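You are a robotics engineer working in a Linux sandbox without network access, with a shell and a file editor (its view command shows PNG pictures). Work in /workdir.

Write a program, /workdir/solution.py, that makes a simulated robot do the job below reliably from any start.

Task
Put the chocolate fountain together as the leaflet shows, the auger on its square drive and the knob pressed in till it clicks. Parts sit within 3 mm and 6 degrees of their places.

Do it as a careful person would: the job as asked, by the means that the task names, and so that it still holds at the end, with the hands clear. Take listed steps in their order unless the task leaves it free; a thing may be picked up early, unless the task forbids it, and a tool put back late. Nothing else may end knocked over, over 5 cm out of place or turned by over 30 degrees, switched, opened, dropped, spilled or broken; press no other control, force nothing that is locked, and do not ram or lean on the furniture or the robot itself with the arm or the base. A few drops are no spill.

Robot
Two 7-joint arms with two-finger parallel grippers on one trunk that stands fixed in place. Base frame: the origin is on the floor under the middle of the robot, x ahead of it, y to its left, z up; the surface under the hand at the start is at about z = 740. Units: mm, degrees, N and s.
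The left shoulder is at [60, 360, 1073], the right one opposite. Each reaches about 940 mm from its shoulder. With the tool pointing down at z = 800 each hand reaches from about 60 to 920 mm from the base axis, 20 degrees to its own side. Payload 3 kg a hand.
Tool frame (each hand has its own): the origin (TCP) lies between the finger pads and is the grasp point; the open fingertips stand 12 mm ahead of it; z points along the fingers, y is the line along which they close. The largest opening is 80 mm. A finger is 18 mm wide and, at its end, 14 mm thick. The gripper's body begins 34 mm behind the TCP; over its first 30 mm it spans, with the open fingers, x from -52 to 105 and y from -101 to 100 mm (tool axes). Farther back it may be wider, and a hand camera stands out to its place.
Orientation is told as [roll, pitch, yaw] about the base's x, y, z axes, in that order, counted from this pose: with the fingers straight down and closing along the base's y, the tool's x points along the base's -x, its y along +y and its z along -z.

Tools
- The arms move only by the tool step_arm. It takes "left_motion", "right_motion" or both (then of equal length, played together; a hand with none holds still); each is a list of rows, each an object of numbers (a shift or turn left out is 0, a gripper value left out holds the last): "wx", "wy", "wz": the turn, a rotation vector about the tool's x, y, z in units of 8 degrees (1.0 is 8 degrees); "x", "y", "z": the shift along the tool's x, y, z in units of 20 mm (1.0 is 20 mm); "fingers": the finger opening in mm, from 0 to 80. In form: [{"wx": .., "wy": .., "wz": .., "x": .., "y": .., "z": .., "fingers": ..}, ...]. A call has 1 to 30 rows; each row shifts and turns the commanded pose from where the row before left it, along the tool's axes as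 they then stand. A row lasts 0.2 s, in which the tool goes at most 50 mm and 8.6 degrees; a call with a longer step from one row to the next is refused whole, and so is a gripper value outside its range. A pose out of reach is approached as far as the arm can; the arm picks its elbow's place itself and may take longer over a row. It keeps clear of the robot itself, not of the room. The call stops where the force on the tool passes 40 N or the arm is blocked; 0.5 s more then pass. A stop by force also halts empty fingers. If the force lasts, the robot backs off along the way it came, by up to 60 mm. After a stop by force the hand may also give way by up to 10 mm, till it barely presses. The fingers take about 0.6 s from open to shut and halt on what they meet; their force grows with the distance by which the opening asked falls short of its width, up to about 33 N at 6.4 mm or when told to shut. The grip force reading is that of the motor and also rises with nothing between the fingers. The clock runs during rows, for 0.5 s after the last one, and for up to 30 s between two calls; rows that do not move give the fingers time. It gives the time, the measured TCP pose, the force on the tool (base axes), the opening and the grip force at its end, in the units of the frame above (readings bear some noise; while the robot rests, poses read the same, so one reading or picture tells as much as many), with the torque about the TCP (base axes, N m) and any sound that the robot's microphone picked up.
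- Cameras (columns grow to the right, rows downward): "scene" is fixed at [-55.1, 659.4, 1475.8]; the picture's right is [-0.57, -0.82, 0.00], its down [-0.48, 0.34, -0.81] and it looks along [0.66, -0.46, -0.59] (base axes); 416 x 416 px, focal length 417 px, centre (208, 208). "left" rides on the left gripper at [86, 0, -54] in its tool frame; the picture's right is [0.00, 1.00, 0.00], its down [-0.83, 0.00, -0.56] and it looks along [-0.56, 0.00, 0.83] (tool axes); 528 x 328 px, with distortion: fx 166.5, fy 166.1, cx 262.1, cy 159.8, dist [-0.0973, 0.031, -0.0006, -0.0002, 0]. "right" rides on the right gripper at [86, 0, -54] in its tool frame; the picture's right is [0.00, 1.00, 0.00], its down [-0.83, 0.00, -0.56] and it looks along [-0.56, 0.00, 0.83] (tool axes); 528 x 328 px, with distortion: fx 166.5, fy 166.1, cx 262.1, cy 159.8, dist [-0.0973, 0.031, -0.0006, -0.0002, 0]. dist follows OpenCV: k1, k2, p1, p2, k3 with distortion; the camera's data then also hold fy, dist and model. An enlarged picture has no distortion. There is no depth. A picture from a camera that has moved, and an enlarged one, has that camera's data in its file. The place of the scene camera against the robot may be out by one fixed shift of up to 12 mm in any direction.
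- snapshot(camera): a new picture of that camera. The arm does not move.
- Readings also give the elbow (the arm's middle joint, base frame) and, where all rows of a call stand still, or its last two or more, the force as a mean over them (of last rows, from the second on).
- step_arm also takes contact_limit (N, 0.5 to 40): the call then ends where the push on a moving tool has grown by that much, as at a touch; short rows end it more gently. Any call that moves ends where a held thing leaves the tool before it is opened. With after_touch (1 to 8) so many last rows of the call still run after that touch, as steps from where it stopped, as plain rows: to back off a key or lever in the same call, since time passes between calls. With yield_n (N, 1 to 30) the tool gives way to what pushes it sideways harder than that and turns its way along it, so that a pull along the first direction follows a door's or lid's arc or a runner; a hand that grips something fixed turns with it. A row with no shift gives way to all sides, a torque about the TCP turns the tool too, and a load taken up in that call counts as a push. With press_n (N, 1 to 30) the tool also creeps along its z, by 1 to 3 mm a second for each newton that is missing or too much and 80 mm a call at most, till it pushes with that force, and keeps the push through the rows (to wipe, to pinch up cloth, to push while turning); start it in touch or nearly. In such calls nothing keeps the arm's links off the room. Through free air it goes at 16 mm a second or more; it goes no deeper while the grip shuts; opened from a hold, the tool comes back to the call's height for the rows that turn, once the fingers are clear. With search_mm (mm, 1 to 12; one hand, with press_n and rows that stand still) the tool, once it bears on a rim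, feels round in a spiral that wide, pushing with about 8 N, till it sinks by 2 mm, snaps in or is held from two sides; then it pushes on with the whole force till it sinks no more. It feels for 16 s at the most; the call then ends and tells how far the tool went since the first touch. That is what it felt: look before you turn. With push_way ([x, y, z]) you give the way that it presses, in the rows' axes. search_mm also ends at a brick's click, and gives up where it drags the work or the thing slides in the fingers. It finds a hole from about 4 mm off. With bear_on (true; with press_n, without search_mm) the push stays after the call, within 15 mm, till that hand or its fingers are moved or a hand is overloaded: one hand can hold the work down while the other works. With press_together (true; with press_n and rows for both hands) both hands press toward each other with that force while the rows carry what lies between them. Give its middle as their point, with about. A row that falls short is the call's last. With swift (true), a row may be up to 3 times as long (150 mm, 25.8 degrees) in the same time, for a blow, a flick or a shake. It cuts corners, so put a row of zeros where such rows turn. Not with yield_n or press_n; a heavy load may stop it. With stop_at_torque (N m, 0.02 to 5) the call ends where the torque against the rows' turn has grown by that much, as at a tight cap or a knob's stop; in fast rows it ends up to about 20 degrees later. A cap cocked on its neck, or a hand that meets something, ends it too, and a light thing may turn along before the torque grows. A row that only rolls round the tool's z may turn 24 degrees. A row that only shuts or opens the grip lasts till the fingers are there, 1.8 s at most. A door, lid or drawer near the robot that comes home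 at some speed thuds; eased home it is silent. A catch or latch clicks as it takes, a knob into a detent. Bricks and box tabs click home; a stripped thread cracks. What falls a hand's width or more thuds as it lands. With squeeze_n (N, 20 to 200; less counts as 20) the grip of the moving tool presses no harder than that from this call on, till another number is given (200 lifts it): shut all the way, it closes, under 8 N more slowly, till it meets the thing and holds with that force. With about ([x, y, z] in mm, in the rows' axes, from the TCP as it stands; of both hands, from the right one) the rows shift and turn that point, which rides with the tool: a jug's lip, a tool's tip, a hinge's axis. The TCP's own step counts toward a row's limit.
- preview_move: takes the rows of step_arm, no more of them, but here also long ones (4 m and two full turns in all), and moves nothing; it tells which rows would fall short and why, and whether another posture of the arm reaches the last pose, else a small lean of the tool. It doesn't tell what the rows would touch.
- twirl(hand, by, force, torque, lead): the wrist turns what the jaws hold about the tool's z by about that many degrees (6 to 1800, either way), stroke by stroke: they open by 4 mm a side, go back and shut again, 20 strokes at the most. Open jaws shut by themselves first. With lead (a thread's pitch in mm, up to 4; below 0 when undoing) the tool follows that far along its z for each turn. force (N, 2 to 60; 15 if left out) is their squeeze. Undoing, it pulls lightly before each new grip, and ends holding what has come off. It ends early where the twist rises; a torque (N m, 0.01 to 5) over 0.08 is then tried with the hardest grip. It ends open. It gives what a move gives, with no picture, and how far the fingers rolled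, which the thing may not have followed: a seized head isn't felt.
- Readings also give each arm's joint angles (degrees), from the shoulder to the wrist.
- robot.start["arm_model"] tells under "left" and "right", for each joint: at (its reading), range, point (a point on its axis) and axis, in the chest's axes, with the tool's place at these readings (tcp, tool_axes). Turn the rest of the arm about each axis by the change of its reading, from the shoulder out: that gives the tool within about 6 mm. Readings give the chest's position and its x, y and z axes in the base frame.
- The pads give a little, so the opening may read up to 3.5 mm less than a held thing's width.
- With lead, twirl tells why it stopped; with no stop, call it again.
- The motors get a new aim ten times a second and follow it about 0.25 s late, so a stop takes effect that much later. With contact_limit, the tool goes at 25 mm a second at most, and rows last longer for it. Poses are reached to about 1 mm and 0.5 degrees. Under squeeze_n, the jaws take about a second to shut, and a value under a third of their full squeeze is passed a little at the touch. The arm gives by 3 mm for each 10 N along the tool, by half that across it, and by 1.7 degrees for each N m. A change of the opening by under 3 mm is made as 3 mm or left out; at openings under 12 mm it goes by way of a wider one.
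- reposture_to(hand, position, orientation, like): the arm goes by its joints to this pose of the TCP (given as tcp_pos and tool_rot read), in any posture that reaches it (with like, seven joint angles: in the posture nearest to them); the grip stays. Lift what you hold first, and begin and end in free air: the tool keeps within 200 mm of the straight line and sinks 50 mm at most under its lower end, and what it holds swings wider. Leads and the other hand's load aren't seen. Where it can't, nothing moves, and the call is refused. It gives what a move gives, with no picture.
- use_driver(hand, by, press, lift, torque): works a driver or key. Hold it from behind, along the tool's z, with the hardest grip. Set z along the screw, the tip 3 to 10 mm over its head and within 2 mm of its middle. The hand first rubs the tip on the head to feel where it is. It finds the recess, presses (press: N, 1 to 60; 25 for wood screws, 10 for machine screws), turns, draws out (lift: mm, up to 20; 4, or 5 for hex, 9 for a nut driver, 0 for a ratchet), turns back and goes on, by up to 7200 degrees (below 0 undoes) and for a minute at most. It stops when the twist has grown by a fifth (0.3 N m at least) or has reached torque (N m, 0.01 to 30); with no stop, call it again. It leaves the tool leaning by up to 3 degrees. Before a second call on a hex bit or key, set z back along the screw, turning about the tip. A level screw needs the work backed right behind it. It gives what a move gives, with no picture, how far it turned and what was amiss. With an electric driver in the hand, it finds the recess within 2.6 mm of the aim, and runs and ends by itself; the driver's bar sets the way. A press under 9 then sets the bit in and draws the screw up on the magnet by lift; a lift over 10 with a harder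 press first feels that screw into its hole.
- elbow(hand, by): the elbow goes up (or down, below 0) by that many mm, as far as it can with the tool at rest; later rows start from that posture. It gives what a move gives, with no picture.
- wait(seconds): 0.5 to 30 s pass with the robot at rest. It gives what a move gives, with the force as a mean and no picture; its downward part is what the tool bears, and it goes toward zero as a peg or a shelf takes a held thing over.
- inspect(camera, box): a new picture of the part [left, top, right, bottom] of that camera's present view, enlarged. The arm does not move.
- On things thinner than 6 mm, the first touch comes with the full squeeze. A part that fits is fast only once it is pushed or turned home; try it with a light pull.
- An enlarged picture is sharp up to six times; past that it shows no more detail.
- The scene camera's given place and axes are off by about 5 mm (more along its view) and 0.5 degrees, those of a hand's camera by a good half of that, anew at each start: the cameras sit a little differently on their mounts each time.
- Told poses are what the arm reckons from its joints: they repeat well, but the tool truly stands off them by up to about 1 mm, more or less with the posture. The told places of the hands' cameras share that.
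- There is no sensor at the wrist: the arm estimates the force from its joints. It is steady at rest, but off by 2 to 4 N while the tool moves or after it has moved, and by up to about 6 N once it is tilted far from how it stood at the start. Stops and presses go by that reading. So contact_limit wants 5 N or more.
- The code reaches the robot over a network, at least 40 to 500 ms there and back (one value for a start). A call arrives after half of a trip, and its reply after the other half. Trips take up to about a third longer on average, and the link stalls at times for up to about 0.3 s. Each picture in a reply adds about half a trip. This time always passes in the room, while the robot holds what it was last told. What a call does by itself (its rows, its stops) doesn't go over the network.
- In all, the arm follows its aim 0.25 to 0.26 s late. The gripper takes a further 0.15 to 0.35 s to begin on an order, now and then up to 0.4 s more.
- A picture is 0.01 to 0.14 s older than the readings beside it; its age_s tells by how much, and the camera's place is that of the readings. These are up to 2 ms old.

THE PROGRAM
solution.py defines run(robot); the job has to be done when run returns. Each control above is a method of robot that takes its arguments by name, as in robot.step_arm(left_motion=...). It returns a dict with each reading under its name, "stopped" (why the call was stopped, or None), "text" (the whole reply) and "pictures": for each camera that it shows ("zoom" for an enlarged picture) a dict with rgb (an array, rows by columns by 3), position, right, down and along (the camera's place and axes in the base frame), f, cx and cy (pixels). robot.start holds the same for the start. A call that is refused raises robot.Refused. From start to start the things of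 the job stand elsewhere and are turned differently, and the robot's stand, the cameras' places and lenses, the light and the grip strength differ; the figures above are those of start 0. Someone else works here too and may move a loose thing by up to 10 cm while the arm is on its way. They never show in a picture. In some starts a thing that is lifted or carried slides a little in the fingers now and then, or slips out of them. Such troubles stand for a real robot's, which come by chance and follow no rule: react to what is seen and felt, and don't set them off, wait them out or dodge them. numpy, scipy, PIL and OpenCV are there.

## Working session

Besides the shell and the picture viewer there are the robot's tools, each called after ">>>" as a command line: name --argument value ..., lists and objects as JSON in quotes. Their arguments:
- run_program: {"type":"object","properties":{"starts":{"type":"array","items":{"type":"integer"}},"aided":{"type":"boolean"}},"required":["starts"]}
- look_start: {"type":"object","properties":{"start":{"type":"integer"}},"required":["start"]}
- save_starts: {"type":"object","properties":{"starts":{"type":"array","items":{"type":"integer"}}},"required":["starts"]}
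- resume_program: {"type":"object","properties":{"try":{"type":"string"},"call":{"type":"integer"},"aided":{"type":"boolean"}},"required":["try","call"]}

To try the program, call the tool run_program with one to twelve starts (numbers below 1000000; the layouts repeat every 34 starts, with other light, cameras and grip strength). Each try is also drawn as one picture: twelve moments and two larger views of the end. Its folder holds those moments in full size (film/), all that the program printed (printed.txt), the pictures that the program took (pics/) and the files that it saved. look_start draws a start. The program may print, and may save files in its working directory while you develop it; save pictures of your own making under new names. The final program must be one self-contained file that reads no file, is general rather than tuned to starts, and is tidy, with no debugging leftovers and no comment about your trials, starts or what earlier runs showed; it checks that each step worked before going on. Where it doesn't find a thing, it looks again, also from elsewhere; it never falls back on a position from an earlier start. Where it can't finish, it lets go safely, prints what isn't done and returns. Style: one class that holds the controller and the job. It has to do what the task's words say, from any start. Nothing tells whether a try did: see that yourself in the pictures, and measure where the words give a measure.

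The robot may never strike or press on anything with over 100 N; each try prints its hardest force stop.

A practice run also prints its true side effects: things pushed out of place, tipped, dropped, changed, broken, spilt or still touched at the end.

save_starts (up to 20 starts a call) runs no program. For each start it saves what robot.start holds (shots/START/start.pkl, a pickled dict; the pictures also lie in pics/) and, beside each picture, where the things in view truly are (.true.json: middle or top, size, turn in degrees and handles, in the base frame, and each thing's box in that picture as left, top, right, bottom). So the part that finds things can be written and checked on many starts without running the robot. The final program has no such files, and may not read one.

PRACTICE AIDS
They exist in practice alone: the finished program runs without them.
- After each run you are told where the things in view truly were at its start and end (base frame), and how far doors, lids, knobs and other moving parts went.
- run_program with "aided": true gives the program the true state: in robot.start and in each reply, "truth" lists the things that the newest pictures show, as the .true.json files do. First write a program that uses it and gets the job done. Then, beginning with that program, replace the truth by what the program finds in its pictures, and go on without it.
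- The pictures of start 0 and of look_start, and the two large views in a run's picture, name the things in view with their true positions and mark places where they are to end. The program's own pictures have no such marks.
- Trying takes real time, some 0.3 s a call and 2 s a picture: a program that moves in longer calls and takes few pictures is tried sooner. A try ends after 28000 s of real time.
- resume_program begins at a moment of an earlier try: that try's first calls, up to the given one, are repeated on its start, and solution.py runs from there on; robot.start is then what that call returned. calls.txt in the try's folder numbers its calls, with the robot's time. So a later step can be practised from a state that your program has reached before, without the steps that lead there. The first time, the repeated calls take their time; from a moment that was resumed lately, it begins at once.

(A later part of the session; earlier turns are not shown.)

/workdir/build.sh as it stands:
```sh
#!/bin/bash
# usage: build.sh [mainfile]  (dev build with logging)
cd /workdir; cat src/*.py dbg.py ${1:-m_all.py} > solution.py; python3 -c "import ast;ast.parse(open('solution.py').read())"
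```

```bash
cd /workdir && cat src/e_look.py src/f_plan.py
```

```text
    # ---- finding things ----

    def lens_at(self, hand, pose):
        """What the hand's camera would be at this pose."""
        tool = tool_frame(pose)
        return dict(self.lens[hand], frame=tool @ self.mount[hand] @ self.trim[hand], hand=hand, tool=tool,
                    opening=self.opening(hand))

    def measure(self, hand, name, frames, reach, freedom, **search):
        """Fit a thing near any of the frames in a new enlarged picture; gives its frame, or None."""
        lens = self.lens_at(hand, self.pose(hand))
        points = np.vstack([self.edges(name, frame, lens)[0] for frame in frames[::1 + len(frames) // 5]])
        view = self.close_view(hand, points, reach + 3) if len(points) > 15 else None
        if view is None:
            return None
        frame, quality = self.seek(name, [view], frames, reach, freedom, **search)
        if quality < SHAPES[name].get("enough", 0.55):
            return None
        self.proof[name] = view
        return frame

    def locate(self, hand, name, point, reach):
        """Fit a thing that rests on the table near the point, and keep its place."""
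        turns = SHAPES[name].get("turns", [0])
        sure = hand in self.calibrated
        freedom = [4, 4, 0.2 if sure else 5, 0.01, 0.01, 10 if len(turns) > 1 else 0.01]
        frames = [shifted(resting(name, point, yaw), self.level(name) * UP) for yaw in turns]
        frame = self.measure(hand, name, frames, reach, freedom)
        if frame is None or name == "knob" and self.darkness(name, frame, self.proof[name]) < 0.65:
            return False
        self.keep(name, frame)
        return True

    def keep(self, name, frame):
        """Note a thing's place on the table, and that of what stands on it."""
        if name == "knob":
            self.place[name] = resting(name, middle_of(name, frame), heading(-frame[:3, 2]))
        elif name in self.stack:
            self.restack(frame[:2, 3])
        else:
            last = heading(self.place.get(name, frame)[:3, 0])
            self.place[name] = resting(name, frame[:3, 3], last + wrap(heading(frame[:3, 0]) - last, 90))
        if name == "auger stand" and "auger" not in self.stack:
            self.place["auger"] = shifted(self.place[name], 22 * UP)

    def restack(self, axis):
        """Note the fountain, as far as it is built, as standing on this axis."""
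        for name in self.stack:
            self.place[name] = frame_at([*axis, TABLE + self.level(name)], self.turned.get(name, 0))

    def level(self, name):
        return STEPS[name]["seat"] if name in STEPS and name in self.stack else 0

    def vacant(self, name, point):
        """Whether the thing could stand at the point without being inside another."""
        for other, frame in self.place.items():
            if other == "leaflet":
                if self.distance(other, frame, point[None])[0] < 0:
                    return False
            elif other != name and (np.linalg.norm((middle_of(other, frame) - point)[:2])
                                    < 0.7 * (radius_of(name) + radius_of(other))):
                return False
        return True

    def spot(self, hand, names):
        """Look for the things in a wide picture, and confirm each in an enlarged one."""
        view = self.wide_view(hand)
        if not self.calibrated:
            self.spot_leaflet(view)
        for name in names:
            guesses = [point for score, point in self.sweep(name, view)
                       if score > 0.3 and abs(point[1] - view["frame"][1, 3]) < 290 and self.vacant(name, point)]
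            any(self.locate(hand, name, point, 16) for point in guesses[:4 if name == "knob" else 2])

    def spot_leaflet(self, view):
        """Keep the best match so far of the leaflet's foot and sides, within the arms' reach."""
        tiles = [frame_at([x, view["frame"][1, 3] + y, TABLE]) for x in range(740, 1000, 105)
                 for y in range(-210, 211, 105)]
        frame, quality = self.seek("leaflet", [view], tiles, 55, [9, 9, 5, 0.01, 0.01, 3])
        if quality > self.leaflet_match:
            self.place["leaflet"] = resting("leaflet", frame[:3, 3], heading(frame[:3, 0]))
            self.leaflet_match = quality

    def survey(self, names, needed):
        """Look from one station after another till the needed things among the names are found."""
        stations = [(640, 140, 1050, 12), (640, 400, 1050, 12), (730, 270, 1090, 0), (520, 270, 1050, 12),
                    (730, 40, 1090, 0), (700, 500, 1090, 0), (480, 20, 1050, 20)]
        for number, (x, y, z, pitch) in enumerate(stations):
            for hand in sorted(set(SIDE) - set(self.held), key=lambda h: -abs(self.pose(h)[1])):
                missing = [name for name in names if name not in self.place]
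                if not set(missing) & set(needed) and (self.calibrated or number > (1 if self.leaflet_match > 0.75 else 3)):
                    return
                goal = np.array([x, y * SIDE[hand], z, 0, pitch, 0], float)
                if self.route(hand, goal) is None:
                    self.park(OTHER[hand])
                if self.route(hand, goal) is not None:
                    self.travel(hand, goal)
                    self.spot(hand, missing)
        missing = [name for name in needed if name not in self.place]
        if missing:
            raise RuntimeError("can't find the " + ", ".join(missing))

    def vantage(self, hand, point, back, yaw):
        """A roomy pose that has the point about back mm ahead of the fingers, turned near yaw."""
        poses, costs = [], []
        for turn, pitch, more in itertools.product(range(-180, 180, 15), (0, -15, 15, -30, 30), (0, 35, 80)):
            tool = frame_at(point, yaw + turn, pitch) @ DOWN @ frame_at(-(back + more) * UP)
            poses.append(self.pose_for(hand, tool))
            costs.append(abs(poses[-1][5] - yaw) + 1.5 * abs(pitch) + 0.8 * more)
        gaps = self.room(hand, poses, self.opening(hand), self.load(hand))
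        if gaps.max() < 10:
            raise RuntimeError(f"the {hand} arm has no room to look")
        return poses[int(np.argmin(costs + 8 * np.maximum(25 - gaps, 0) + 1000 * (gaps < 10)))]

    def calibrate(self, hand):
        """Find how the camera sits on the hand, from views of the base's ring from several sides."""
        self.park(OTHER[hand])
        sights, spread = [], np.array([4, 4, 6, 0.35, 0.35, 0.35])

        def misses(x):
            trim = frame_at(x[:3], *x[3:6])
            seen = np.array([carry(told @ trim, point) for told, point in sights])
            return np.r_[((seen - [*x[6:], TABLE + 58]) / [0.3, 0.3, 0.4]).ravel(), x[:6] / spread]

        for back, turn in ((190, 70), (55, 70), (55, -10), (190, -60), (55, -100), (90, -170)):
            ring = carry(self.place["base"], 58 * UP)
            self.travel(hand, self.vantage(hand, ring, back, self.azimuth(hand, ring) + turn * SIDE[hand]))
            lens = self.lens_at(hand, self.pose(hand))["frame"]
            depths = [0] if sights else [-8, -4, 0, 4, 8]
            frames = [shifted(self.place["base"], depth * unit(ring - lens[:3, 3])) for depth in depths]
            frame = self.measure(hand, "base", frames, 12, [6, 6, 6, 0.01, 0.01, 0.01])
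            if frame is None:
                continue
            view = self.proof["base"]
            sights.append((view["told"], local(view["frame"], carry(frame, 58 * UP))))
            fit = least_squares(misses, np.r_[np.zeros(6), ring[:2]], loss="soft_l1", f_scale=2.0)
            self.trim[hand] = frame_at(fit.x[:3], *fit.x[3:6])
            self.restack(fit.x[6:])
        if len(sights) < 4 or np.abs(fit.fun).max() > 8:
            raise RuntimeError(f"the {hand} camera's views of the base disagree")
        self.calibrated.add(hand)
        for name, view in list(self.proof.items()):
            if view["hand"] == hand and name not in self.stack and name in self.place:
                view["frame"] = view["told"] @ self.trim[hand]
                frame, quality = self.seek(name, [view], [self.place[name]], 10, [4, 4, 0.2, 0.01, 0.01, 3])
                if quality > SHAPES[name].get("enough", 0.55):
                    self.keep(name, frame)

    # ---- planning a grip ----

    def grips(self, name, pitch, final):
        """Tool frames that take the thing at this pitch, each with the width between the fingers."""
        frame = self.place[name]
        depth = 6 * np.cos(np.radians(pitch)) + 9 * abs(np.sin(np.radians(pitch)))
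        if name != "knob":
            point = carry(frame, (STEPS[name]["tip"] + depth) * UP)
            choices = [(point, yaw, STEPS[name]["width"]) for yaw in range(-180, 180, 15)]
        else:
            head = heading(frame[:3, 2])
            choices = [(KNOB_HOLD, head, 22)] if final else [
                (along, head + turn, width) for along, width, turns in ((24, 22, (0, 180)), (19.5, 39, (90, 270)))
                for turn in turns]
            choices = [(np.r_[carry(frame, along * UP)[:2], TABLE + 2 + depth], yaw, width)
                       for along, yaw, width in choices]
        return [(frame_at(point, yaw, pitch) @ DOWN @ frame_at(-6 * UP), width) for point, yaw, width in choices]

    def best_pick(self, hand, name, pitch, final=True):
        """The roomiest way for this hand to take the thing at this pitch, or None."""
        best, spare = None, STEPS[name].get("spare", 18)
        for tool, width in self.grips(name, pitch, final):
            pose = self.pose_for(hand, tool)
            poses = np.array([moved(pose, height * UP) for height in (0, 12, 25, 45, LOOK)])
            gap = self.room(hand, poses, min(width + spare, OPEN), skip=(name,), floor=20).min()
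            merit = min(gap, 22) - 0.25 * abs(pitch) - self.strain(hand, pose)
            if gap > 3 and (best is None or merit > best["merit"]):
                best = dict(name=name, hand=hand, pose=pose, width=width, merit=merit,
                            opening=min(width + spare, OPEN), grip=np.linalg.inv(tool) @ self.place[name])
        return best

    def strain(self, hand, pose):
        """A cost for a stretched arm and a twisted wrist."""
        span = np.linalg.norm(self.posture(hand, pose)[1][0] - self.shoulder[hand])
        return 0.2 * max(span - 660, 0) + 0.03 * abs(pose[5] - self.azimuth(hand, pose))

    def best_put(self, hand, name, grip, width):
        """The best yaw in which to put the part on, with the height over its seat where it is let go."""
        step, best = STEPS[name], None
        heights = np.r_[0:12:2, 12:step["entry"] - step["seat"] + HOVER + 8:4.0]
        yaws = self.turned["base"] + np.arange(0, 360, 90) if name == "auger" else range(0, 360, 15)
        for yaw in yaws:
            pose = self.pose_for(hand, self.seat(name, yaw) @ np.linalg.inv(grip))
            gaps = self.room(hand, np.array([moved(pose, height * UP) for height in heights]), width + RELEASE)
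            gaps = np.minimum.accumulate(gaps[::-1])[::-1]
            low = int(np.argmax(gaps > 1.5))
            if gaps[low] > 1.5 and heights[low] <= step.get("slides", 0):
                around = self.room(hand, moved(pose, heights[low] * UP), OPEN, skip=self.stack)[0]
                merit = min(around, 25) - self.strain(hand, moved(pose, heights[-1] * UP)) - SLIDE_COST * heights[low]
                if best is None or merit > best["merit"]:
                    best = dict(yaw=yaw, slide=heights[low], merit=merit)
        return best

    def seat(self, name, yaw):
        return frame_at([*self.place["base"][:2, 3], TABLE + STEPS[name]["seat"]], yaw)

    def plan(self, name, puts=None):
        """The best grip that serves both to take the part and to put it on, or None."""
        plans, puts = [], {} if puts is None else puts
        for hand, pitch in itertools.product(SIDE, STEPS[name].get("pitches", PITCHES)):
            pick = puts.get((hand, pitch), True) and self.best_pick(hand, name, pitch)
            if pick and (hand, pitch) not in puts:
                puts[hand, pitch] = self.best_put(hand, name, pick["grip"], pick["width"])
            if pick and puts[hand, pitch]:
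                plans.append(dict(pick, merit=pick["merit"] + puts[hand, pitch]["merit"]))
        return max(plans, key=lambda plan: plan["merit"], default=None)

    def plan_shift(self, name):
        """The best grip by which to shift the part on the table, or None."""
        picks = [self.best_pick(hand, name, pitch, final=False) for hand in SIDE for pitch in PITCHES]
        return max(filter(None, picks), key=lambda pick: pick["merit"], default=None)

    def free_spot(self, hand):
        """A pose that sets the load down where it can then be taken for the fountain."""
        name, grip = self.load(hand)
        spots = np.array([(x, y, TABLE + 10) for x in range(360, 760, 40) for y in range(-440, 441, 40)], float)
        clear = np.min([self.distance(other, frame, spots, "hull") for other, frame in self.place.items()], 0)
        clear -= radius_of(name)
        worth = np.minimum(clear, 120) - np.linalg.norm(spots - self.pose(hand)[:3], axis=1) / 8
        best, puts = (-np.inf, None), {}
        for number in [k for k in np.argsort(-worth) if clear[k] > 35][:60]:
            plan = None
            for yaw in range(0, 360, 30):
                frame = resting(name, spots[number], yaw)
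                pose = self.pose_for(hand, frame @ np.linalg.inv(grip))
                if self.room(hand, [pose, moved(pose, LOOK * UP)], floor=20).min() < 10:
                    continue
                if name == "knob" or plan is None:
                    self.place[name] = frame
                    plan = self.plan(name, puts) or dict(merit=-np.inf)
                    del self.place[name]
                best = max(best, (plan["merit"] - self.strain(hand, pose), pose), key=lambda choice: choice[0])
            if best[0] > 30:
                break
        if best[1] is None:
            raise RuntimeError(f"no place to set the {name} down")
        return best[1]
```

```bash
cd /workdir && cat src/g_job.py src/h_top.py; cat dbg.py m_all.py; ls src
```

```text
    # ---- taking a part ----

    def find_again(self, hand, name):
        """Look for a thing that is not where it was: first from here, then from the stations."""
        gone = list(self.stack) if name in self.stack else [name]
        for other in gone + ["auger"] * (name == "auger stand" and "auger" not in self.stack):
            self.place.pop(other, None)
        if hand not in self.held:
            self.spot(hand, [name])
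        if name not in self.place:
            self.retreat(hand)
            self.survey([name], [name])

    def approach(self, name, planner):
        """Bring a hand over the part and measure it from there; gives the plan, or None if there is none."""
        ground = "auger stand" if name == "auger" else name
        for _ in range(5):
            plan = planner(name)
            if plan is None:
                return None
            hand, before = plan["hand"], self.place[name]
            self.park(OTHER[hand])
            self.travel(hand, moved(plan["pose"], LOOK * UP))
            if not self.locate(hand, ground, middle_of(ground, self.place[ground]), 10):
                self.find_again(hand, ground)
                continue
            tool = self.place[name] @ np.linalg.inv(before) @ tool_frame(plan["pose"])
            pose = self.pose_for(hand, tool)
            if np.linalg.norm(pose[:3] - plan["pose"][:3]) < 5 and abs(pose[5] - plan["pose"][5]) < 12:
                return dict(plan, pose=pose)
        raise RuntimeError(f"can't get a steady view of the {name}")

    def pick(self, plan):
        name, hand, pose = plan["name"], plan["hand"], plan["pose"]
        self.fingers(hand, plan["opening"])
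        self.settle(hand, moved(pose, 30 * UP), 1.0)
        if not self.glide(hand, pose, 4.0, contact_limit=8):
            self.settle(hand, pose, 1.0)
        elif self.pose(hand)[2] > pose[2] + 3:
            raise RuntimeError(f"the fingers met something on their way to the {name}")
        if name == "auger":
            quarters = [self.place[name] @ frame_at([0, 0, 0], turn) for turn in (0, 90, 180, 270)]
            frame = self.measure(hand, name, quarters, 1.5, [1, 1, 0.2, 0.01, 0.01, 0.01])
            if frame is None:
                raise RuntimeError("can't make out the auger")
            self.place[name][:3, :3] = frame[:3, :3]
        self.fingers(hand, 0)
        if abs(self.opening(hand) + 1 - plan["width"]) > 4:
            self.fingers(hand, plan["opening"])
            raise RuntimeError(f"the fingers missed the {name}")
        grip = np.linalg.inv(self.tool(hand)) @ self.place.pop(name)
        grip = shifted(grip, [0, -middle_of(name, grip)[1], 0])
        self.held[hand] = dict(name=name, grip=grip, width=self.opening(hand))
        self.move(hand, moved(self.pose(hand), 40 * UP), 8.0)

    def regard(self, hand):
        """Measure how the part lies in the fingers."""
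        name, grip = self.load(hand)
        tool = self.tool(hand)
        frames = [tool @ frame_at([0, 0, 6], 0, swing) @ frame_at([0, 0, -6]) @ grip for swing in range(-12, 13, 3)]
        frame = self.measure(hand, name, frames, 6, [2, 0.3, 2, 0.7, 4, 0.01], axes=tool[:3, :3].T[::2], pivot=tool)
        if frame is None:
            raise RuntimeError(f"can't make out the {name} in the fingers")
        self.held[hand]["grip"] = np.linalg.inv(tool) @ frame

    def set_down(self, hand, pose):
        """Lower the load onto the table at this pose, and let go."""
        name, width = self.held[hand]["name"], self.held[hand]["width"]
        self.travel(hand, moved(pose, 45 * UP))
        self.settle(hand, moved(pose, 18 * UP), 1.5)
        self.glide(hand, moved(pose, -1.5 * UP), 2.0, contact_limit=6)
        self.keep(name, self.tool(hand) @ self.held.pop(hand)["grip"])
        self.fingers(hand, width + RELEASE)
        self.rise(hand, LOOK)

    # ---- putting it on ----

    def aim_frame(self, name):
        return self.place["base" if name == "drive" else name]

    def peek(self, hand, name, hover):
        """Measure the fountain's axis by one of its parts, from where the load doesn't hide it."""
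        frame = self.aim_frame(name)
        shifts = [(0, 0, up) for up in (0, 25)] + [
            (reach * np.cos(turn), reach * np.sin(turn), up) for reach in (35, 70, 110, 160) for up in (0, 25)
            for turn in np.radians(hover[5] + np.arange(0, 360, 45))]
        poses = np.array([moved(hover, shift) for shift in shifts])
        gaps = self.room(hand, poses, self.opening(hand), self.load(hand))
        seen = np.array([len(self.edges(name, frame, self.lens_at(hand, pose))[0]) if gap > 12 else 0
                         for pose, gap in zip(poses, gaps)])
        merit = seen / max(seen.max(), 1) - np.linalg.norm(shifts, axis=1) / 400 - (seen == 0)
        self.travel(hand, poses[int(np.argmax(merit))])
        turns = range(-8, 9, 4) if name == "drive" else [0]
        frames = [frame @ frame_at([0, 0, 0], turn) for turn in turns]
        frame = self.measure(hand, name, frames, 7, [3, 3, 0.3, 0.01, 0.01, 5 if name == "drive" else 0.01])
        if frame is None:
            self.retreat(hand)
            self.find_again(hand, [other for other in self.stack if "marks" in SHAPES[other]][-1])
            raise RuntimeError(f"the {name} wasn't where it had been")
        if name == "drive":
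            self.turned["base"] = heading(frame[:3, 0])
        self.restack(frame[:2, 3])

    def seated_pose(self, hand, near):
        """The pose that holds the load upright on its seat, turned as little as can be from the pose near."""
        name, grip = self.load(hand)
        yaw = heading((tool_frame(near) @ grip)[:3, 0])
        if name == "auger":
            yaw += wrap(self.turned["base"] - yaw, 90)
        return self.pose_for(hand, self.seat(name, yaw) @ np.linalg.inv(grip))

    def height(self, hand):
        """How far the load's foot is over its seat."""
        name, grip = self.load(hand)
        return (self.tool(hand) @ grip)[2, 3] - TABLE - STEPS[name]["seat"]

    def put(self, hand):
        name, width = self.held[hand]["name"], self.held[hand]["width"]
        step = STEPS[name]
        rise = step["entry"] - step["seat"]
        self.regard(hand)
        grip = self.held[hand]["grip"]
        put = self.best_put(hand, name, grip, width)
        if put is None:
            raise RuntimeError(f"the {name} can't be put on as it is held")
        goal = self.pose_for(hand, self.seat(name, put["yaw"]) @ np.linalg.inv(grip))
        self.peek(hand, step["onto"], moved(goal, (rise + HOVER) * UP))
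        self.travel(hand, moved(self.seated_pose(hand, goal), (rise + HOVER) * UP))
        self.regard(hand)
        goal = self.seated_pose(hand, goal)
        self.settle(hand, moved(goal, (rise + 6) * UP), 0.5, self.held[hand]["grip"][:3, 3])
        low = put["slide"] if put["slide"] else -3
        self.clicked = False
        self.glide(hand, moved(self.pose(hand), (low - self.height(hand)) * UP), 3.0, contact_limit=7)
        if self.height(hand) > put["slide"] + 3:
            short = self.height(hand)
            self.rise(hand, rise + HOVER - short)
            raise RuntimeError(f"the {name} caught {short:.0f} mm over its seat")
        self.turned[name] = heading((self.tool(hand) @ self.held.pop(hand)["grip"])[:3, 0])
        self.fingers(hand, width + RELEASE + 2)
        self.stack.append(name)
        self.restack(self.place["base"][:2, 3])
        self.rise(hand, 45)
        self.fingers(hand, OPEN)
        if name != "knob" and not self.check(hand, name):
            print("CHECK FAILED", name)

    def check(self, hand, name):
        """Whether the part is seen to sit home; if it is seen elsewhere, its place is noted."""
        seat = self.seat(name, self.turned.get(name, 0))
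        for height in (0, 6):
            frame = self.measure(hand, name, [shifted(seat, height * UP)], 4, [2, 2, 3, 2, 2, 0.01])
            if frame is not None:
                return np.linalg.norm(frame[:3, 3] - seat[:3, 3]) < 3 and lean(frame) < 4
        return False

    def find_drive(self, hand):
        """Measure how the square drive is turned."""
        frames = [frame_at(self.place["base"][:3, 3], yaw) for yaw in SHAPES["drive"]["turns"]]
        frame = self.measure(hand, "drive", frames, 2, [1, 1, 0.3, 0.01, 0.01, 5])
        if frame is None:
            raise RuntimeError("can't make out the drive")
        self.turned["base"] = heading(frame[:3, 0])
        self.restack(frame[:2, 3])

    def press_knob(self):
        """Press on the knob with shut fingers, harder step by step, till it clicks."""
        top = carry(self.place["knob"], 39 * UP)
        hand = min(SIDE, key=lambda h: np.linalg.norm(self.pose(h)[:3] - top))
        self.travel(hand, self.vantage(hand, top, 55, self.pose(hand)[5]))
        frame = self.measure(hand, "knob", [self.place["knob"]], 4, [2, 2, 2, 2, 2, 0.01])
        if frame is None or lean(frame) > 8:
            raise RuntimeError("the knob doesn't stand in the crown")
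        top = carry(frame, 39 * UP)
        self.fingers(hand, 0)
        pose = self.pose(hand)
        touch = frame_at(top, pose[5], pose[4]) @ DOWN @ frame_at([8 * np.sign(pose[4].round(-1)), 0, -12])
        touch = self.pose_for(hand, touch)
        self.settle(hand, moved(touch, 8 * UP), 0.7)
        idle = self.reading[hand + "_ft_force"][2]
        self.glide(hand, moved(touch, -4 * UP), 1.5, contact_limit=5)
        while not self.clicked and self.reading[hand + "_ft_force"][2] - idle < 33 and self.pose(hand)[2] > touch[2] - 6:
            if self.glide(hand, moved(self.pose(hand), -1.5 * UP)):
                break
        self.rise(hand, 50)
        self.fingers(hand, OPEN)
        if not self.clicked:
            raise RuntimeError("the knob didn't click")
        if not self.check(hand, "knob"):
            raise RuntimeError("the knob doesn't sit home")

    # ---- the job ----

    def prepare(self):
        """Find everything, and calibrate both cameras on the base."""
        self.survey(SOUGHT, [name for name in SOUGHT if name != "tub"])
        for hand in sorted(set(SIDE) - self.calibrated, reverse=True):
            try:
                self.calibrate(hand)
            except RuntimeError:
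                self.find_again(hand, "base")
                raise
        self.find_drive(min(SIDE, key=lambda h: np.linalg.norm(self.pose(h)[:3] - self.place["base"][:3, 3])))

    def fit(self, name):
        """Take a part, by way of a better place if need be, and put it on."""
        if not self.held:
            if name not in self.place:
                hand = max(SIDE, key=lambda h: np.abs(self.pose(h) - PARK[h]).max())
                self.fingers(hand, OPEN)
                self.rise(hand, 45)
                self.find_again(hand, "auger stand" if name == "auger" else name)
            plan = self.approach(name, self.plan)
            if plan is None:
                plan = self.approach(name, self.plan_shift)
                if plan is None:
                    raise RuntimeError(f"no room to take the {name}")
                self.pick(plan)
                self.set_down(plan["hand"], self.free_spot(plan["hand"]))
                plan = self.approach(name, self.plan)
                if plan is None:
                    raise RuntimeError(f"no grip brings the {name} onto the fountain")
            self.pick(plan)
        self.put(next(iter(self.held)))

    def attempt(self, step, *arguments):
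        for left in range(4, -1, -1):
            try:
                return step(*arguments)
            except RuntimeError as trouble:
                print(f"{trouble}; " + ("trying again" if left else "giving up"))
                if not left:
                    raise

    def build(self):
        self.attempt(self.prepare)
        for name in STEPS:
            self.attempt(self.fit, name)
        self.attempt(self.press_knob)
        for hand in SIDE:
            self.park(hand)


import pickle as _pk, time as _tm, json as _js, traceback as _tb
np.set_printoptions(suppress=True, linewidth=200, precision=1)
_LOG = []; _TRUTH = {}; _LINES = []
_NM = {'fountain base':'base','fountain basin':'basin','fountain column':'column','large fountain tier':'large tier','middle fountain tier':'middle tier','small fountain tier':'small tier','fountain crown':'crown','crown knob':'knob','chocolate drops tub':'tub'}
def _say(*a):
    _LINES.append(' '.join(str(x) for x in a))
    with open('log.txt', 'a') as f: f.write(_LINES[-1] + '\n')
class _Spy:
    def __init__(s, r): s.r = r; s.start = r.start; s.Refused = r.Refused; s.n = 0; s.see(r.start); s.clock = 0
    def see(s, rep):
        for t in rep.get('truth') or []: _TRUTH[_NM.get(t['name'], t['name'])] = t
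    def __getattr__(s, k):
        def call(**kw):
            s.n += 1
            rep = getattr(s.r, k)(**kw); s.see(rep); s.clock = rep.get('clock', s.clock)
            if k == 'step_arm':
                h = 'left' if 'left_motion' in kw else 'right'
                o = {a: b for a, b in kw.items() if 'motion' not in a}
                with open('replies.txt','a') as f: f.write(f'#{s.n} ' + str([x for x in rep if 'left' not in x and 'right' not in x]) + ' '.join(l for l in rep['text'].split('\n') if not l.startswith(('left_','right_','chest'))) [:600] + '\n')
                snd = [l for l in rep['text'].split('\n') if any(w in l.lower() for w in ('sound', 'click', 'thud', 'hear', 'felt', 'search', 'sank'))]
                _say(f"   #{s.n} t{s.clock:.0f} {h[0]} n{len(kw[h+'_motion'])}", np.array(rep[h+'_tcp_pos']), np.array(rep[h+'_tool_rot']), 'F', np.array(rep[h+'_ft_force']), 'w', rep[h+'_grip_width'], o or '', ('STOP ' + rep['stopped'][:18] + rep['stopped'][30:75]) if rep['stopped'] else '', *snd)
            return rep
        return call
def _wrap(name):
    f = getattr(Fountain, name)
    def g(self, *a, **k):
        _say('>>', name, *[x for x in a if isinstance(x, str)])
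        try: return f(self, *a, **k)
        except RuntimeError as e:
            if not getattr(e, 'said', 0): _say('!!', name, e); e.said = 1
            raise
    setattr(Fountain, name, g)
for _n in ('survey', 'calibrate', 'pick', 'put', 'set_down', 'press_knob', 'recover', 'check', 'park', 'find_again', 'fit'):
    if hasattr(Fountain, _n): _wrap(_n)
_seek = Fountain.seek
def _seek2(self, name, views, frames, reach, freedom, **k):
    t = _tm.process_time()
    F, q = _seek(self, name, views, frames, reach, freedom, **k)
    v = views[0]; tr = _TRUTH.get(name); ex = ''
    m = middle_of(name, F) if name in SHAPES else F[:3, 3]
    if tr: ex = f"truth d{m - np.array(tr['centre'])} yaw {tr.get('yaw')} tilt {tr.get('tilt')}"
    _say(f"  #{self.robot.n} seek {name} {v['hand'][0]} q{q:.2f}", F[:3, 3], f"lean {lean(F):.1f} yaw {heading(-F[:3,2]) if lean(F)>45 else heading(F[:3,0]):.1f} d", F[:3, 3] - frames[len(frames)//2][:3, 3], ex, f"{_tm.process_time()-t:.1f}s")
    _LOG.append(dict(n=self.robot.n, name=name, view={a: b for a, b in v.items() if a not in ('rgb', 'tone', 'slope')}, frames=frames, reach=reach, freedom=freedom, k=k, F=F, q=q, place=dict(self.place), held={a: dict(b) for a, b in self.held.items()}, truth=tr))
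    return F, q
Fountain.seek = _seek2
_pick = Fountain.pick
def _pick2(self, p):
    _say('PLAN', p['name'], p['hand'], p['pose'], 'merit %.0f' % p['merit'], p['width']); return _pick(self, p)
Fountain.pick = _pick2
def _dump(c):
    _pk.dump(dict(log=_LOG, state={k: v for k, v in c.__dict__.items() if k in ('trim', 'place', 'stack', 'calibrated', 'turned', 'held')}, truth=_TRUTH), open('log.pkl', 'wb'))
def run(robot):
    c = Fountain(_Spy(robot))
    try: _main(c)
    except Exception:
        _say(_tb.format_exc()); print(_tb.format_exc()[-130:])
    finally: _dump(c)
    print('clock', round(c.robot.clock), 'calls', c.robot.n, 'cpu', round(_tm.process_time()), 'stack', len(c.stack), 'click', c.clicked)
def _main(c):
    c.build()
a_head.py
b_geom.py
c_vis.py
d_mot.py
e_look.py
f_plan.py
g_job.py
h_top.py
```

```bash
cd /workdir && cat t_plan.py off.py mkres.py ov.py; cat layouts.txt | head -60
```

```text
from off import *
import sys
def setup(i):
    c=ctl(i); T=layout(i); c.turned['base']=T['base']['yaw']
    for n,t in T.items():
        if n=='auger': continue
        ce=np.array(t['centre'],float)
        if n=='leaflet': c.place[n]=resting(n,ce-[96,0,0],0)
        else: c.keep(n,resting(n,ce,t['yaw']))
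    if 'leaflet' not in c.place: c.place['leaflet']=resting('leaflet',[855,300],0)
    return c
if __name__=='__main__':
  for i in range(25):
    c=setup(i); out=[]; t=time.time()
    for n in STEPS:
        if n not in c.place: out.append(n+' ?'); c.stack.append(n); c.restack(c.place['base'][:2,3]); continue
        p=c.plan(n)
        out.append(f"{n[:3]} {p['hand'][0]}{p['pose'][4]:.0f}/{p['pose'][5]:.0f} m{p['merit']:.0f}"+(f" s{p['slide']:.0f}" if p['slide'] else '') if p else n[:3]+' NONE')
        c.stack.append(n); c.restack(c.place['base'][:2,3])
    print(i,' | '.join(out),'%.0fs'%(time.time()-t))
import numpy as np,cv2,json,glob,pickle,types,time,os
np.set_printoptions(suppress=True,linewidth=170,precision=2)
src=''.join(open(f).read() for f in sorted(glob.glob('/workdir/src/*.py')))
exec(compile(src,'src','exec'))
from lay import layout
def loadpic(f):
    p=json.load(open(f[:-4]+'.json')); p={k:(np.array(v,float) if isinstance(v,list) else v) for k,v in p.items()}
    p['rgb']=cv2.imread(f)[:,:,::-1].copy(); return p
def ctl(i=0):
    return Fountain(types.SimpleNamespace(start=pickle.load(open(f'/workdir/shots/{i}/start.pkl','rb'))))
def mkview(c,f,hand,opening=80):
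    v=c.develop(hand,loadpic(f)); v['tool']=v['told']@np.linalg.inv(c.mount[hand]); v['opening']=opening; return v
def overlay(c,name,frame,v,scale=2,gain=1):
    im=cv2.resize(np.clip(v['rgb'][:,:,::-1]*float(gain),0,255).astype(np.uint8),None,fx=scale,fy=scale,interpolation=cv2.INTER_CUBIC)
    for u in (c.edges(name,frame,v)[1]+.5)*scale-.5: cv2.circle(im,(int(round(u[0])),int(round(u[1]))),1,(0,255,0),-1)
    return im
# mkres.py rundir mainfile : build with the state that this run ended in
import sys,pickle,numpy as np,subprocess,glob
S=pickle.load(open(sys.argv[1]+'/log.pkl','rb'))['state']
P=pickle.load(open('/workdir/shots/%s/start.pkl'%sys.argv[1].split('start')[-1],'rb'))
def pl(x):
    if isinstance(x,dict): return {k:pl(v) for k,v in x.items()}
    if isinstance(x,np.ndarray): return x.tolist()
    if isinstance(x,(list,set,tuple)): return [pl(v) for v in x]
    if isinstance(x,np.generic): return x.item()
    return x
for p in P['pictures'].values(): p['rgb']=None
P={k:v for k,v in P.items() if k not in('text','truth')}
open('/tmp/m_res.py','w').write('STATE=%r\nSTART=%r\n'%(pl(S),pl(P))+'''
_init=Fountain.__init__
def _init2(self,robot):
    now=robot.start
    for p in START['pictures'].values(): p['rgb']=np.zeros((328,528,3),np.uint8)
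    robot.start=START; _init(self,robot); self.reading=now
    for h in SIDE: self.yaw[h]=self.pose_for(h,self.tool(h))[5]
Fountain.__init__=_init2
'''+open(sys.argv[2]).read())
subprocess.run(['/workdir/build.sh','/tmp/m_res.py'])
# usage: ov.py rundir cols scale n1 n2 ... (call numbers) | name=xxx
from off import *
import sys
def logviews(d):
    L=pickle.load(open(d+'/log.pkl','rb')); files=sorted(glob.glob(d+'/pics/*.json'))
    J=[(f,json.load(open(f))) for f in files if 'true' not in f]
    for e in L['log']:
        v=e['view']
        e['file']=next((f[:-5]+'.png' for f,j in J if abs(j['f']-v['f'])<1e-6 and np.allclose(j['position'],v['position']) and np.allclose(j['along'],v['along']) and abs(j['cx']-v['cx'])<1e-6),None)
    return L
def restore(c,e):
    v=c.develop(e['view']['hand'],loadpic(e['file'])); v.update({k:x for k,x in e['view'].items() if k!='noise'}); c.place=dict(e['place']); c.held=e['held']; return v
if __name__=='__main__':
    d=sys.argv[1]; cols=int(sys.argv[2]); sc=float(sys.argv[3]); sel=sys.argv[4:]
    c=ctl(0); ims=[]
    for e in logviews(d)['log']:
        if str(e['n']) in sel or e['name'] in sel:
            v=restore(c,e); o=overlay(c,e['name'],e['F'],v,sc,max(1,90/v['rgb'].mean()))[::-1,::-1].copy()
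            cv2.putText(o,f"#{e['n']} {e['name']} q{e['q']:.2f}",(3,14),0,.5,(0,255,255)); ims.append(cv2.resize(o,(int(528*sc),int(328*sc))))
    while len(ims)%cols: ims.append(ims[0]*0)
    cv2.imwrite('/tmp/m.png',np.vstack([np.hstack(ims[i:i+cols]) for i in range(0,len(ims),cols)]))
0 [481.3, 261.9, 1045.4] [608.0, -146.9, 1024.7] [-0.1, 0.0, 1072.9] [ -55.1  659.4 1475.8]
     fountain base [611.0, 76.0, 778.0] [156.0, 156.0, 77.0] -92.0 0 [740.0, 817.0]
     fountain basin [594.0, 356.0, 757.0] [176.0, 176.0, 34.0] 166.0 0 [740.0, 774.0]
     auger [789.0, 203.0, 837.0] [20.0, 20.0, 150.0] -83.0 0 [762.0, 912.0]
     fountain column [779.0, -116.0, 824.0] [51.0, 51.0, 168.0] -67.0 0 [740.0, 908.0]
     large fountain tier [477.0, -110.0, 756.0] [136.0, 136.0, 32.0] 92.0 0 [740.0, 772.0]
     middle fountain tier [765.0, -271.0, 756.0] [112.0, 112.0, 32.0] -149.0 0 [740.0, 772.0]
     small fountain tier [562.0, -349.0, 756.0] [88.0, 88.0, 32.0] 20.0 0 [740.0, 772.0]
     fountain crown [791.0, -1.0, 753.0] [56.0, 56.0, 27.0] 52.0 0 [740.0, 767.0]
     crown knob [748.0, 486.0, 751.0] [22.0, 22.0, 39.0] -163.0 90 [740.0, 762.0]
     auger stand [789.0, 203.0, 761.0] [80.0, 80.0, 42.0] -83.0 0 [740.0, 782.0]
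     knob stand [765.0, 395.0, 750.0] [60.0, 60.0, 20.0] -90.0 0 [740.0, 760.0]
1 [589.2, 145.6, 1044.0] [581.0, -284.0, 1000.2] [-0.0, -0.1, 1073.1] [ 219.7 1132.9 1296.7]
     fountain base [651.0, -120.0, 778.0] [156.0, 156.0, 77.0] -92.0 0 [740.0, 817.0]
     fountain basin [467.0, 127.0, 757.0] [176.0, 176.0, 34.0] -21.0 0 [740.0, 774.0]
     auger [750.0, 35.0, 837.0] [20.0, 20.0, 150.0] -77.0 0 [762.0, 912.0]
     fountain column [803.0, -180.0, 824.0] [51.0, 51.0, 168.0] -80.0 0 [740.0, 908.0]
     large fountain tier [455.0, -237.0, 756.0] [136.0, 136.0, 32.0] 63.0 0 [740.0, 772.0]
     middle fountain tier [925.0, -291.0, 756.0] [112.0, 112.0, 32.0] -123.0 0 [740.0, 772.0]
     small fountain tier [682.0, -442.0, 756.0] [88.0, 88.0, 32.0] 105.0 0 [740.0, 772.0]
     fountain crown [655.0, 163.0, 753.0] [56.0, 56.0, 27.0] -15.0 0 [740.0, 767.0]
     crown knob [782.0, 340.0, 751.0] [22.0, 22.0, 39.0] -126.0 90 [740.0, 762.0]
     auger stand [750.0, 35.0, 761.0] [80.0, 80.0, 42.0] -77.0 0 [740.0, 782.0]
     knob stand [727.0, 299.0, 750.0] [60.0, 60.0, 20.0] -103.0 0 [740.0, 760.0]
     leaflet [949.0, 183.0, 873.0] [420.0, 193.0, 265.0] -89.0 0 [740.0, 1005.0]
2 [476.5, 229.5, 1007.1] [526.4, -184.1, 1099.4] [-0.1, 0.1, 1073.1] [  63.2 1108.2 2132.5]
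     fountain base [534.0, 6.0, 778.0] [156.0, 156.0, 77.0] 90.0 0 [740.0, 817.0]
     fountain basin [602.0, 213.0, 757.0] [176.0, 176.0, 34.0] -80.0 0 [740.0, 774.0]
     auger [761.0, 181.0, 837.0] [20.0, 20.0, 150.0] -93.0 0 [762.0, 912.0]
     fountain column [872.0, -72.0, 824.0] [51.0, 51.0, 168.0] -10.0 0 [740.0, 908.0]
     large fountain tier [615.0, -175.0, 756.0] [136.0, 136.0, 32.0] -95.0 0 [740.0, 772.0]
     middle fountain tier [843.0, -218.0, 756.0] [112.0, 112.0, 32.0] 122.0 0 [740.0, 772.0]
     small fountain tier [682.0, -333.0, 756.0] [88.0, 88.0, 32.0] -154.0 0 [740.0, 772.0]
     fountain crown [677.0, 370.0, 753.0] [56.0, 56.0, 27.0] 86.0 0 [740.0, 767.0]
     crown knob [785.0, 268.0, 751.0] [22.0, 22.0, 39.0] -74.0 90 [740.0, 762.0]
     auger stand [761.0, 181.0, 761.0] [80.0, 80.0, 42.0] -93.0 0 [740.0, 782.0]
     knob stand [765.0, 345.0, 750.0] [60.0, 60.0, 20.0] -90.0 0 [740.0, 760.0]
3 [637.9, 180.9, 1106.9] [566.8, -345.4, 1018.8] [0.1, 0.0, 1073.0] [ 355.8  665.9 1527.9]
     fountain base [672.0, -72.0, 778.0] [156.0, 156.0, 77.0] -86.0 0 [740.0, 817.0]
     fountain basin [542.0, 156.0, 757.0] [176.0, 176.0, 34.0] 169.0 0 [740.0, 774.0]
     auger [785.0, 87.0, 837.0] [20.0, 20.0, 150.0] -74.0 0 [762.0, 912.0]
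     fountain column [825.0, -138.0, 824.0] [51.0, 51.0, 168.0] -170.0 0 [740.0, 908.0]
     large fountain tier [546.0, -252.0, 756.0] [136.0, 136.0, 32.0] 170.0 0 [740.0, 772.0]
     middle fountain tier [815.0, -293.0, 756.0] [112.0, 112.0, 32.0] -27.0 0 [740.0, 772.0]
     small fountain tier [599.0, -422.0, 756.0] [88.0, 88.0, 32.0] 131.0 0 [740.0, 772.0]
     fountain crown [761.0, 186.0, 753.0] [56.0, 56.0, 27.0] -80.0 0 [740.0, 767.0]
     crown knob [690.0, 106.0, 751.0] [22.0, 22.0, 39.0] 0.0 90 [740.0, 762.0]
     knob stand [765.0, 295.0, 750.0] [60.0, 60.0, 20.0] -90.0 0 [740.0, 760.0]
     auger stand [785.0, 87.0, 761.0] [80.0, 80.0, 42.0] -74.0 0 [740.0, 782.0]
     leaflet [951.0, 234.0, 873.0] [420.0, 193.0, 265.0] -90.0 0 [740.0, 1005.0]
4 [609.1, 234.3, 1011.1] [561.2, -225.5, 1100.6] [-0.1, 0.0, 1073.0] [ 178.3  619.1 1427.7]
     fountain base [549.0, 24.0, 778.0] [156.0, 156.0, 77.0] -95.0 0 [740.0, 817.0]
     fountain basin [579.0, 285.0, 757.0] [176.0, 176.0, 34.0] 74.0 0 [740.0, 774.0]
     auger [763.0, 132.0, 837.0] [20.0, 20.0, 150.0] -67.0 0 [762.0, 912.0]
     fountain column [833.0, -310.0, 824.0] [51.0, 51.0, 168.0] 161.0 0 [740.0, 908.0]
     large fountain tier [677.0, -177.0, 756.0] [136.0, 136.0, 32.0] -146.0 0 [740.0, 772.0]
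     middle fountain tier [886.0, -177.0, 756.0] [112.0, 112.0, 32.0] 32.0 0 [740.0, 772.0]
     small fountain tier [718.0, -462.0, 756.0] [88.0, 88.0, 32.0] 105.0 0 [740.0, 772.0]
     fountain crown [782.0, -35.0, 753.0] [56.0, 56.0, 27.0] -92.0 0 [740.0, 767.0]
     crown knob [770.0, 393.0, 751.0] [22.0, 22.0, 39.0] -102.0 90 [740.0, 762.0]
```

```bash
cd /workdir && grep -n "" runs/016_start1/log.txt | awk -F: '/fit middle tier/{f=1} f' | cut -c1-210 | head -90
```

```text
182:>> fit middle tier
183:>> park left
184:   #144 t274 l n11 [ 421.4  205.3 1081. ] [ -0.2  -6.3 -22.4] F [ 1.  -2.3  0.2] w 80.1  
185:   #145 t276 l n8 [ 339.4  470.2 1081.2] [0.2 0.  0.1] F [ 0.6 -1.6 -0.3] w 80.1  
186:   #146 t280 r n16 [ 921.1 -293.4  839.4] [ -0.1 -33.8  -0.3] F [-0.4  1.3 -0.7] w 79.9  
187:  #147 seek middle tier r q1.00 [ 924.  -290.9  740.1] lean 0.0 yaw -0.0 d [-1.   1.4  0.1] truth d[-1.   0.1  0.1] yaw -123.0 tilt 0 0.1s
188:PLAN middle tier right [ 920.6 -290.9  776.    -0.   -34.    -0.1] merit 30 47
189:>> pick
190:   #148 t283 r n3 [ 921.2 -293.   839.6] [ -0.1 -33.9   0.2] F [ 1.2  1.1 -0.8] w 64.9  
191:   #149 t285 r n4 [ 920.5 -291.2  805.7] [ -0.1 -33.9  -0.3] F [1.5 0.1 0.3] w 64.9  
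192:   #150 t288 r n9 [ 920.6 -291.2  776.3] [ -0.1 -33.9  -0.3] F [ 1.2 -0.3 -0.8] w 64.9 {'contact_limit': 8} 
193:   #151 t290 r n3 [ 920.6 -291.1  776.3] [ -0.1 -33.9  -0.3] F [ 1.7 -0.1 -0.9] w 45.2  
194:   #152 t292 r n6 [ 920.1 -290.8  816.1] [ -0.1 -33.9  -0.3] F [ 1.3 -0.2 -1.8] w 45.2  
195:>> put right
196:  #153 seek middle tier r q0.99 [ 926.7 -290.8  780. ] lean 0.3 yaw 0.0 d [3.2 0.  0.2] truth d[ 2.7  0.1 -0. ] yaw -123.0 tilt 0 0.2s
197:   #154 t296 r n11 [ 781.  -207.3 1045.7] [  0.1 -34.1  -0.3] F [ 1.7  0.3 -2. ] w 45.2  
198:   #155 t298 r n7 [ 644.3 -120.5 1044.6] [  0.1 -34.   -0.3] F [ 0.3  0.6 -1.1] w 45.2  
199:  #156 seek column r q0.78 [ 650.3 -119.2  794. ] lean 0.0 yaw 15.3 d [-0.2  1.   0. ] truth d[-0.7  0.8  0. ] yaw -64.0 tilt 0 0.1s
200:   #157 t301 r n2 [ 643.  -118.9 1020.4] [ -0.5 -34.2  -0.4] F [ 0.4 -0.1 -1.5] w 45.2  
201:  #158 seek middle tier r q0.98 [ 655.3 -119.2  984.4] lean 0.2 yaw -0.3 d [ 5.5 -0.1  0.1] truth d[ 8.2 -0.2  0.4] yaw -123.0 tilt 0 0.2s
202:   #159 t303 r n3 [ 638.4 -119.4 1003.9] [ -0.5 -34.2   0.1] F [ 0.5  0.2 -0.4] w 45.2  
203:   #160 t304 r n2 [ 638.4 -119.2 1004. ] [ -0.5 -34.2   0.1] F [ 0.4  0.1 -0.4] w 45.2  
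204:   #161 t307 r n24 [ 639.3 -118.8  982. ] [ -0.3 -34.7  -0.1] F [ 2.   0.3 -0.6] w 45.2 {'contact_limit': 7} STOP stopped in row 10 : the force on the tool changed by as much as
205:   #162 t309 r n4 [ 638.3 -119.3 1019.3] [ -0.2 -34.3  -0.1] F [-0.4  0.9 -2.7] w 45.2  
206:!! put the middle tier caught 75 mm over its seat
207:>> fit middle tier
208:>> put right
209:  #163 seek middle tier r q0.97 [ 651.4 -119.4  983.1] lean 0.3 yaw 0.2 d [ 0.8  0.  -0.2] truth d[ 9.3 -0.4  0.1] yaw -123.0 tilt 0 0.2s
210:   #164 t312 r n5 [ 639.9 -123.8 1080.9] [ -0.2 -34.3  22.3] F [ 1.1 -0.9 -2.4] w 45.2  
211:   #165 t314 r n5 [ 641.5 -127.8 1045.8] [ -0.2 -34.1  44.7] F [ 1.3  0.3 -2.2] w 45.2  
212:  #166 seek column r q0.70 [ 650.2 -119.4  794. ] lean 0.0 yaw 15.3 d [-0.1 -0.2  0. ] truth d[-0.8  0.6  0. ] yaw -64.0 tilt 0 0.1s
213:   #167 t316 r n2 [ 640.1 -129.  1019.4] [ -0.2 -34.1  44.6] F [-0.1  0.1 -0.5] w 45.2  
214:  #168 seek middle tier r q0.98 [ 650.2 -119.1  982.9] lean 0.2 yaw 45.0 d [ 0.8  0.8 -0.3] truth d[ 7.2  6.9 -0.1] yaw -78.0 tilt 0 0.2s
215:   #169 t318 r n2 [ 640.4 -128.5 1004.7] [ -0.7 -33.8  45. ] F [ 0.8 -0.6 -1.9] w 45.2  
216:   #170 t320 r n2 [ 640.4 -128.6 1004.8] [ -0.7 -33.8  44.9] F [ 0.8 -0.8 -2. ] w 45.2  
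217:   #171 t322 r n17 [ 640.8 -129.5  982.5] [ -0.5 -33.8  44.8] F [ 0.6  0.1 -1.1] w 45.2 {'contact_limit': 7} STOP stopped in row 10 : the force on the tool changed by as much as
218:   #172 t324 r n4 [ 640.7 -129.2 1021.1] [ -0.6 -33.8  44.8] F [ 0.7  0.  -2.6] w 45.2  
219:!! put the middle tier caught 75 mm over its seat
220:>> fit middle tier
221:>> put right
222:  #173 seek middle tier r q0.87 [ 653.4 -117.1  984.8] lean 3.5 yaw 45.0 d [2.5 2.5 0.3] truth d[10.   9.6 -0.2] yaw -78.0 tilt 1 0.2s
223:   #174 t327 r n2 [ 636.5 -133.2 1043.8] [ -0.5 -37.3  44.8] F [ 1.3  1.2 -2. ] w 45.2  
224:  #175 seek column r q0.71 [ 650.  -119.3  794. ] lean 0.0 yaw 15.3 d [-0.3  0.1  0. ] truth d[-1.   0.7  0. ] yaw -64.0 tilt 0 0.1s
225:   #176 t329 r n2 [ 635.2 -133.  1019.3] [ -0.5 -37.3  44.8] F [ 0.3 -1.  -1.6] w 45.2  
226:  #177 seek middle tier r q0.86 [ 648.9 -119.9  984.1] lean 0.2 yaw 44.9 d [-0.4 -0.6 -0. ] truth d[9.9 9.2 1.1] yaw -78.0 tilt 5 0.2s
227:   #178 t332 r n3 [ 636.6 -131.9 1002.8] [  0.1 -37.4  44.5] F [ 0.2  0.4 -0.5] w 45.2  
228:   #179 t333 r n2 [ 636.9 -133.1 1003.6] [  0.1 -37.5  44.5] F [ 0.1 -0.5 -1.1] w 45.2  
229:   #180 t334 r n2 [ 636.2 -133.  1003.2] [  0.1 -37.5  44.5] F [-0.2 -0.3 -1.6] w 45.2  
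230:   #181 t337 r n18 [ 636.2 -132.9  981.9] [ -0.1 -37.8  44.6] F [ 1.4 -0.1 -1.6] w 45.2 {'contact_limit': 7} STOP stopped in row 10 : the force on the tool changed by as much as
231:   #182 t339 r n4 [ 636.4 -132.6 1019.7] [  0.2 -37.4  44.4] F [-0.6  0.4 -2.3] w 45.2  
232:!! put the middle tier caught 76 mm over its seat
233:>> fit middle tier
234:>> put right
235:  #183 seek middle tier r q0.76 [ 654.  -115.1  985.1] lean 0.7 yaw 45.0 d [4.1 4.1 0.5] truth d[14.2 13.9  1.1] yaw -78.0 tilt 7 0.2s
236:   #184 t342 r n2 [ 631.7 -137.1 1017.8] [ -0.7 -37.9  44.9] F [ 0.5  1.2 -1.9] w 45.2  
237:  #185 seek column r q0.52 [ 650.4 -119.4  794. ] lean 0.0 yaw 15.3 d [ 0.4 -0.1  0. ] truth d[-0.6  0.6  0. ] yaw -64.0 tilt 0 0.1s
238:   #186 t344 r n2 [ 631.6 -137.  1020.2] [ -0.7 -37.9  45. ] F [ 0.4  0.1 -1.9] w 45.2  
239:>> find_again right large tier
240:   #187 t345 r n2 [ 631.6 -137.1 1020.2] [ -0.7 -37.9  44.9] F [ 0.3  0.  -1.9] w 45.2  
241:>> survey
242:   #188 t349 l n11 [ 639.7  140.7 1049.4] [ 0.1 11.9  0.1] F [-1.  -1.8 -0.5] w 80.1  
243:  #190 seek large tier l q0.22 [ 649.3 -109.1  834. ] lean 0.0 yaw -0.0 d [-6.7  6.8  0. ] truth d[-1.7 10.9  0. ] yaw 72.0 tilt 0 0.0s
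244:  #191 seek large tier l q0.22 [792.2 187.2 834. ] lean 0.0 yaw -0.0 d [-1.8 -2.8 -0. ] truth d[141.2 307.2  -0. ] yaw 72.0 tilt 0 0.0s
245:   #192 t354 l n7 [ 640.8  399.5 1050.3] [ 0.1 11.9  0.1] F [-0.8 -1.4 -1.3] w 80.1  
246:   #194 t358 l n5 [ 729.7  270.9 1090.1] [-0.2  0.1 -0.1] F [ 0.2 -0.9 -0.2] w 80.1  
247:  #196 seek large tier l q0.28 [818.3 104.1 834. ] lean 0.0 yaw -0.0 d [-13.7   9.   -0. ] truth d[167.3 224.1  -0. ] yaw 72.0 tilt 0 0.0s
248:  #197 seek large tier l q0.14 [819.  225.8 834. ] lean 0.0 yaw 0.0 d [ 1.   2.7 -0. ] truth d[168.  345.8  -0. ] yaw 72.0 tilt 0 0.0s
249:   #198 t362 l n6 [ 519.8  269.9 1050.6] [-0.1 11.9  0.1] F [-0.2 -0.7 -0.3] w 80.1  
250:  #200 seek large tier l q0.19 [756.  219.2 834. ] lean 0.0 yaw 0.0 d [-2. -5. -0.] truth d[105.  339.2  -0. ] yaw 72.0 tilt 0 0.0s
251:   #201 t366 l n8 [ 728.9   39.6 1088.9] [ 0.1  0.1 -0.3] F [ 0.3 -2.  -0.4] w 80.1  
252:  #203 seek large tier l q0.34 [ 651.2 -121.2  834. ] lean 0.0 yaw 0.0 d [ 1.2 -6.7 -0. ] truth d[ 0.2 -1.2 -0. ] yaw 72.0 tilt 0 0.0s
253:  #204 seek large tier l q0.15 [ 606.4 -239.3  834. ] lean 0.0 yaw 0.0 d [-7.6  3.2 -0. ] truth d[ -44.6 -119.3   -0. ] yaw 72.0 tilt 0 0.0s
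254:   #205 t372 l n12 [ 699.7  498.8 1090.4] [0. 0. 0.] F [ 1.  -0.9 -0.1] w 80.1  
255:  #207 seek large tier l q0.19 [946.  425.8 834. ] lean 0.0 yaw -0.0 d [12.  15.2 -0. ] truth d[295.  545.8  -0. ] yaw 72.0 tilt 0 0.0s
256:  #208 seek large tier l q0.28 [650.3 265.5 834. ] lean 0.0 yaw 0.0 d [0.3 0.9 0. ] truth d[ -0.7 385.5   0. ] yaw 72.0 tilt 0 0.0s
257:   #209 t378 l n13 [ 481.7   19.1 1049.1] [ 0.1 20.1  0.2] F [ 0.1 -2.   0.3] w 80.1  
258:!! survey can't find the large tier
259:>> fit middle tier
260:>> put right
261:  #211 seek middle tier r q0.68 [ 653.8 -115.3  986.6] lean 0.4 yaw 44.9 d [4.4 4.3 0.8] truth d[17.7 17.7  1.6] yaw -78.0 tilt 7 0.2s
262:Traceback (most recent call last):
263:  File "solution.py", line 1246, in run
264:    try: _main(c)
265:         ~~~~~^^^
266:  File "solution.py", line 1252, in _main
267:    c.build()
268:    ~~~~~~~^^
269:  File "solution.py", line 1187, in build
270:    self.attempt(self.fit, name)
271:    ~~~~~~~~~~~~^^^^^^^^^^^^^^^^
```

View /workdir/start0/pics/000_scene.png

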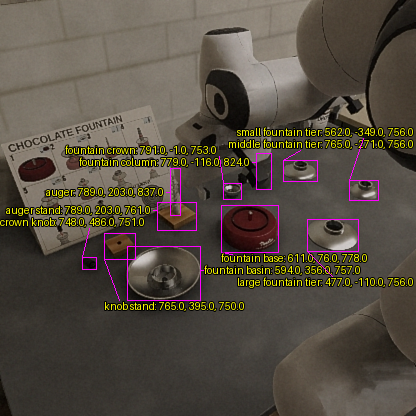

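```bash
cd /workdir && python3 ov.py runs/016_start1 2 1.3 153 158 163 177; ls runs/016_start1; cat runs/016_start1/printed.txt
```

```text
calls.txt
film
film.png
log.pkl
log.txt
pics
printed.txt
replies.txt
solution.py
the middle tier caught 75 mm over its seat; trying again
the middle tier caught 75 mm over its seat; trying again
the middle tier caught 76 mm over its seat; trying again
can't find the large tier; trying again
rame_at([*self.place["base"][:2, 3], TABLE + STEPS[name]["seat"]], yaw)
                      ~~~~~~~~~~^^^^^^^^
KeyError: 'base'

clock 378 calls 211 cpu 22 stack 5 click False
```

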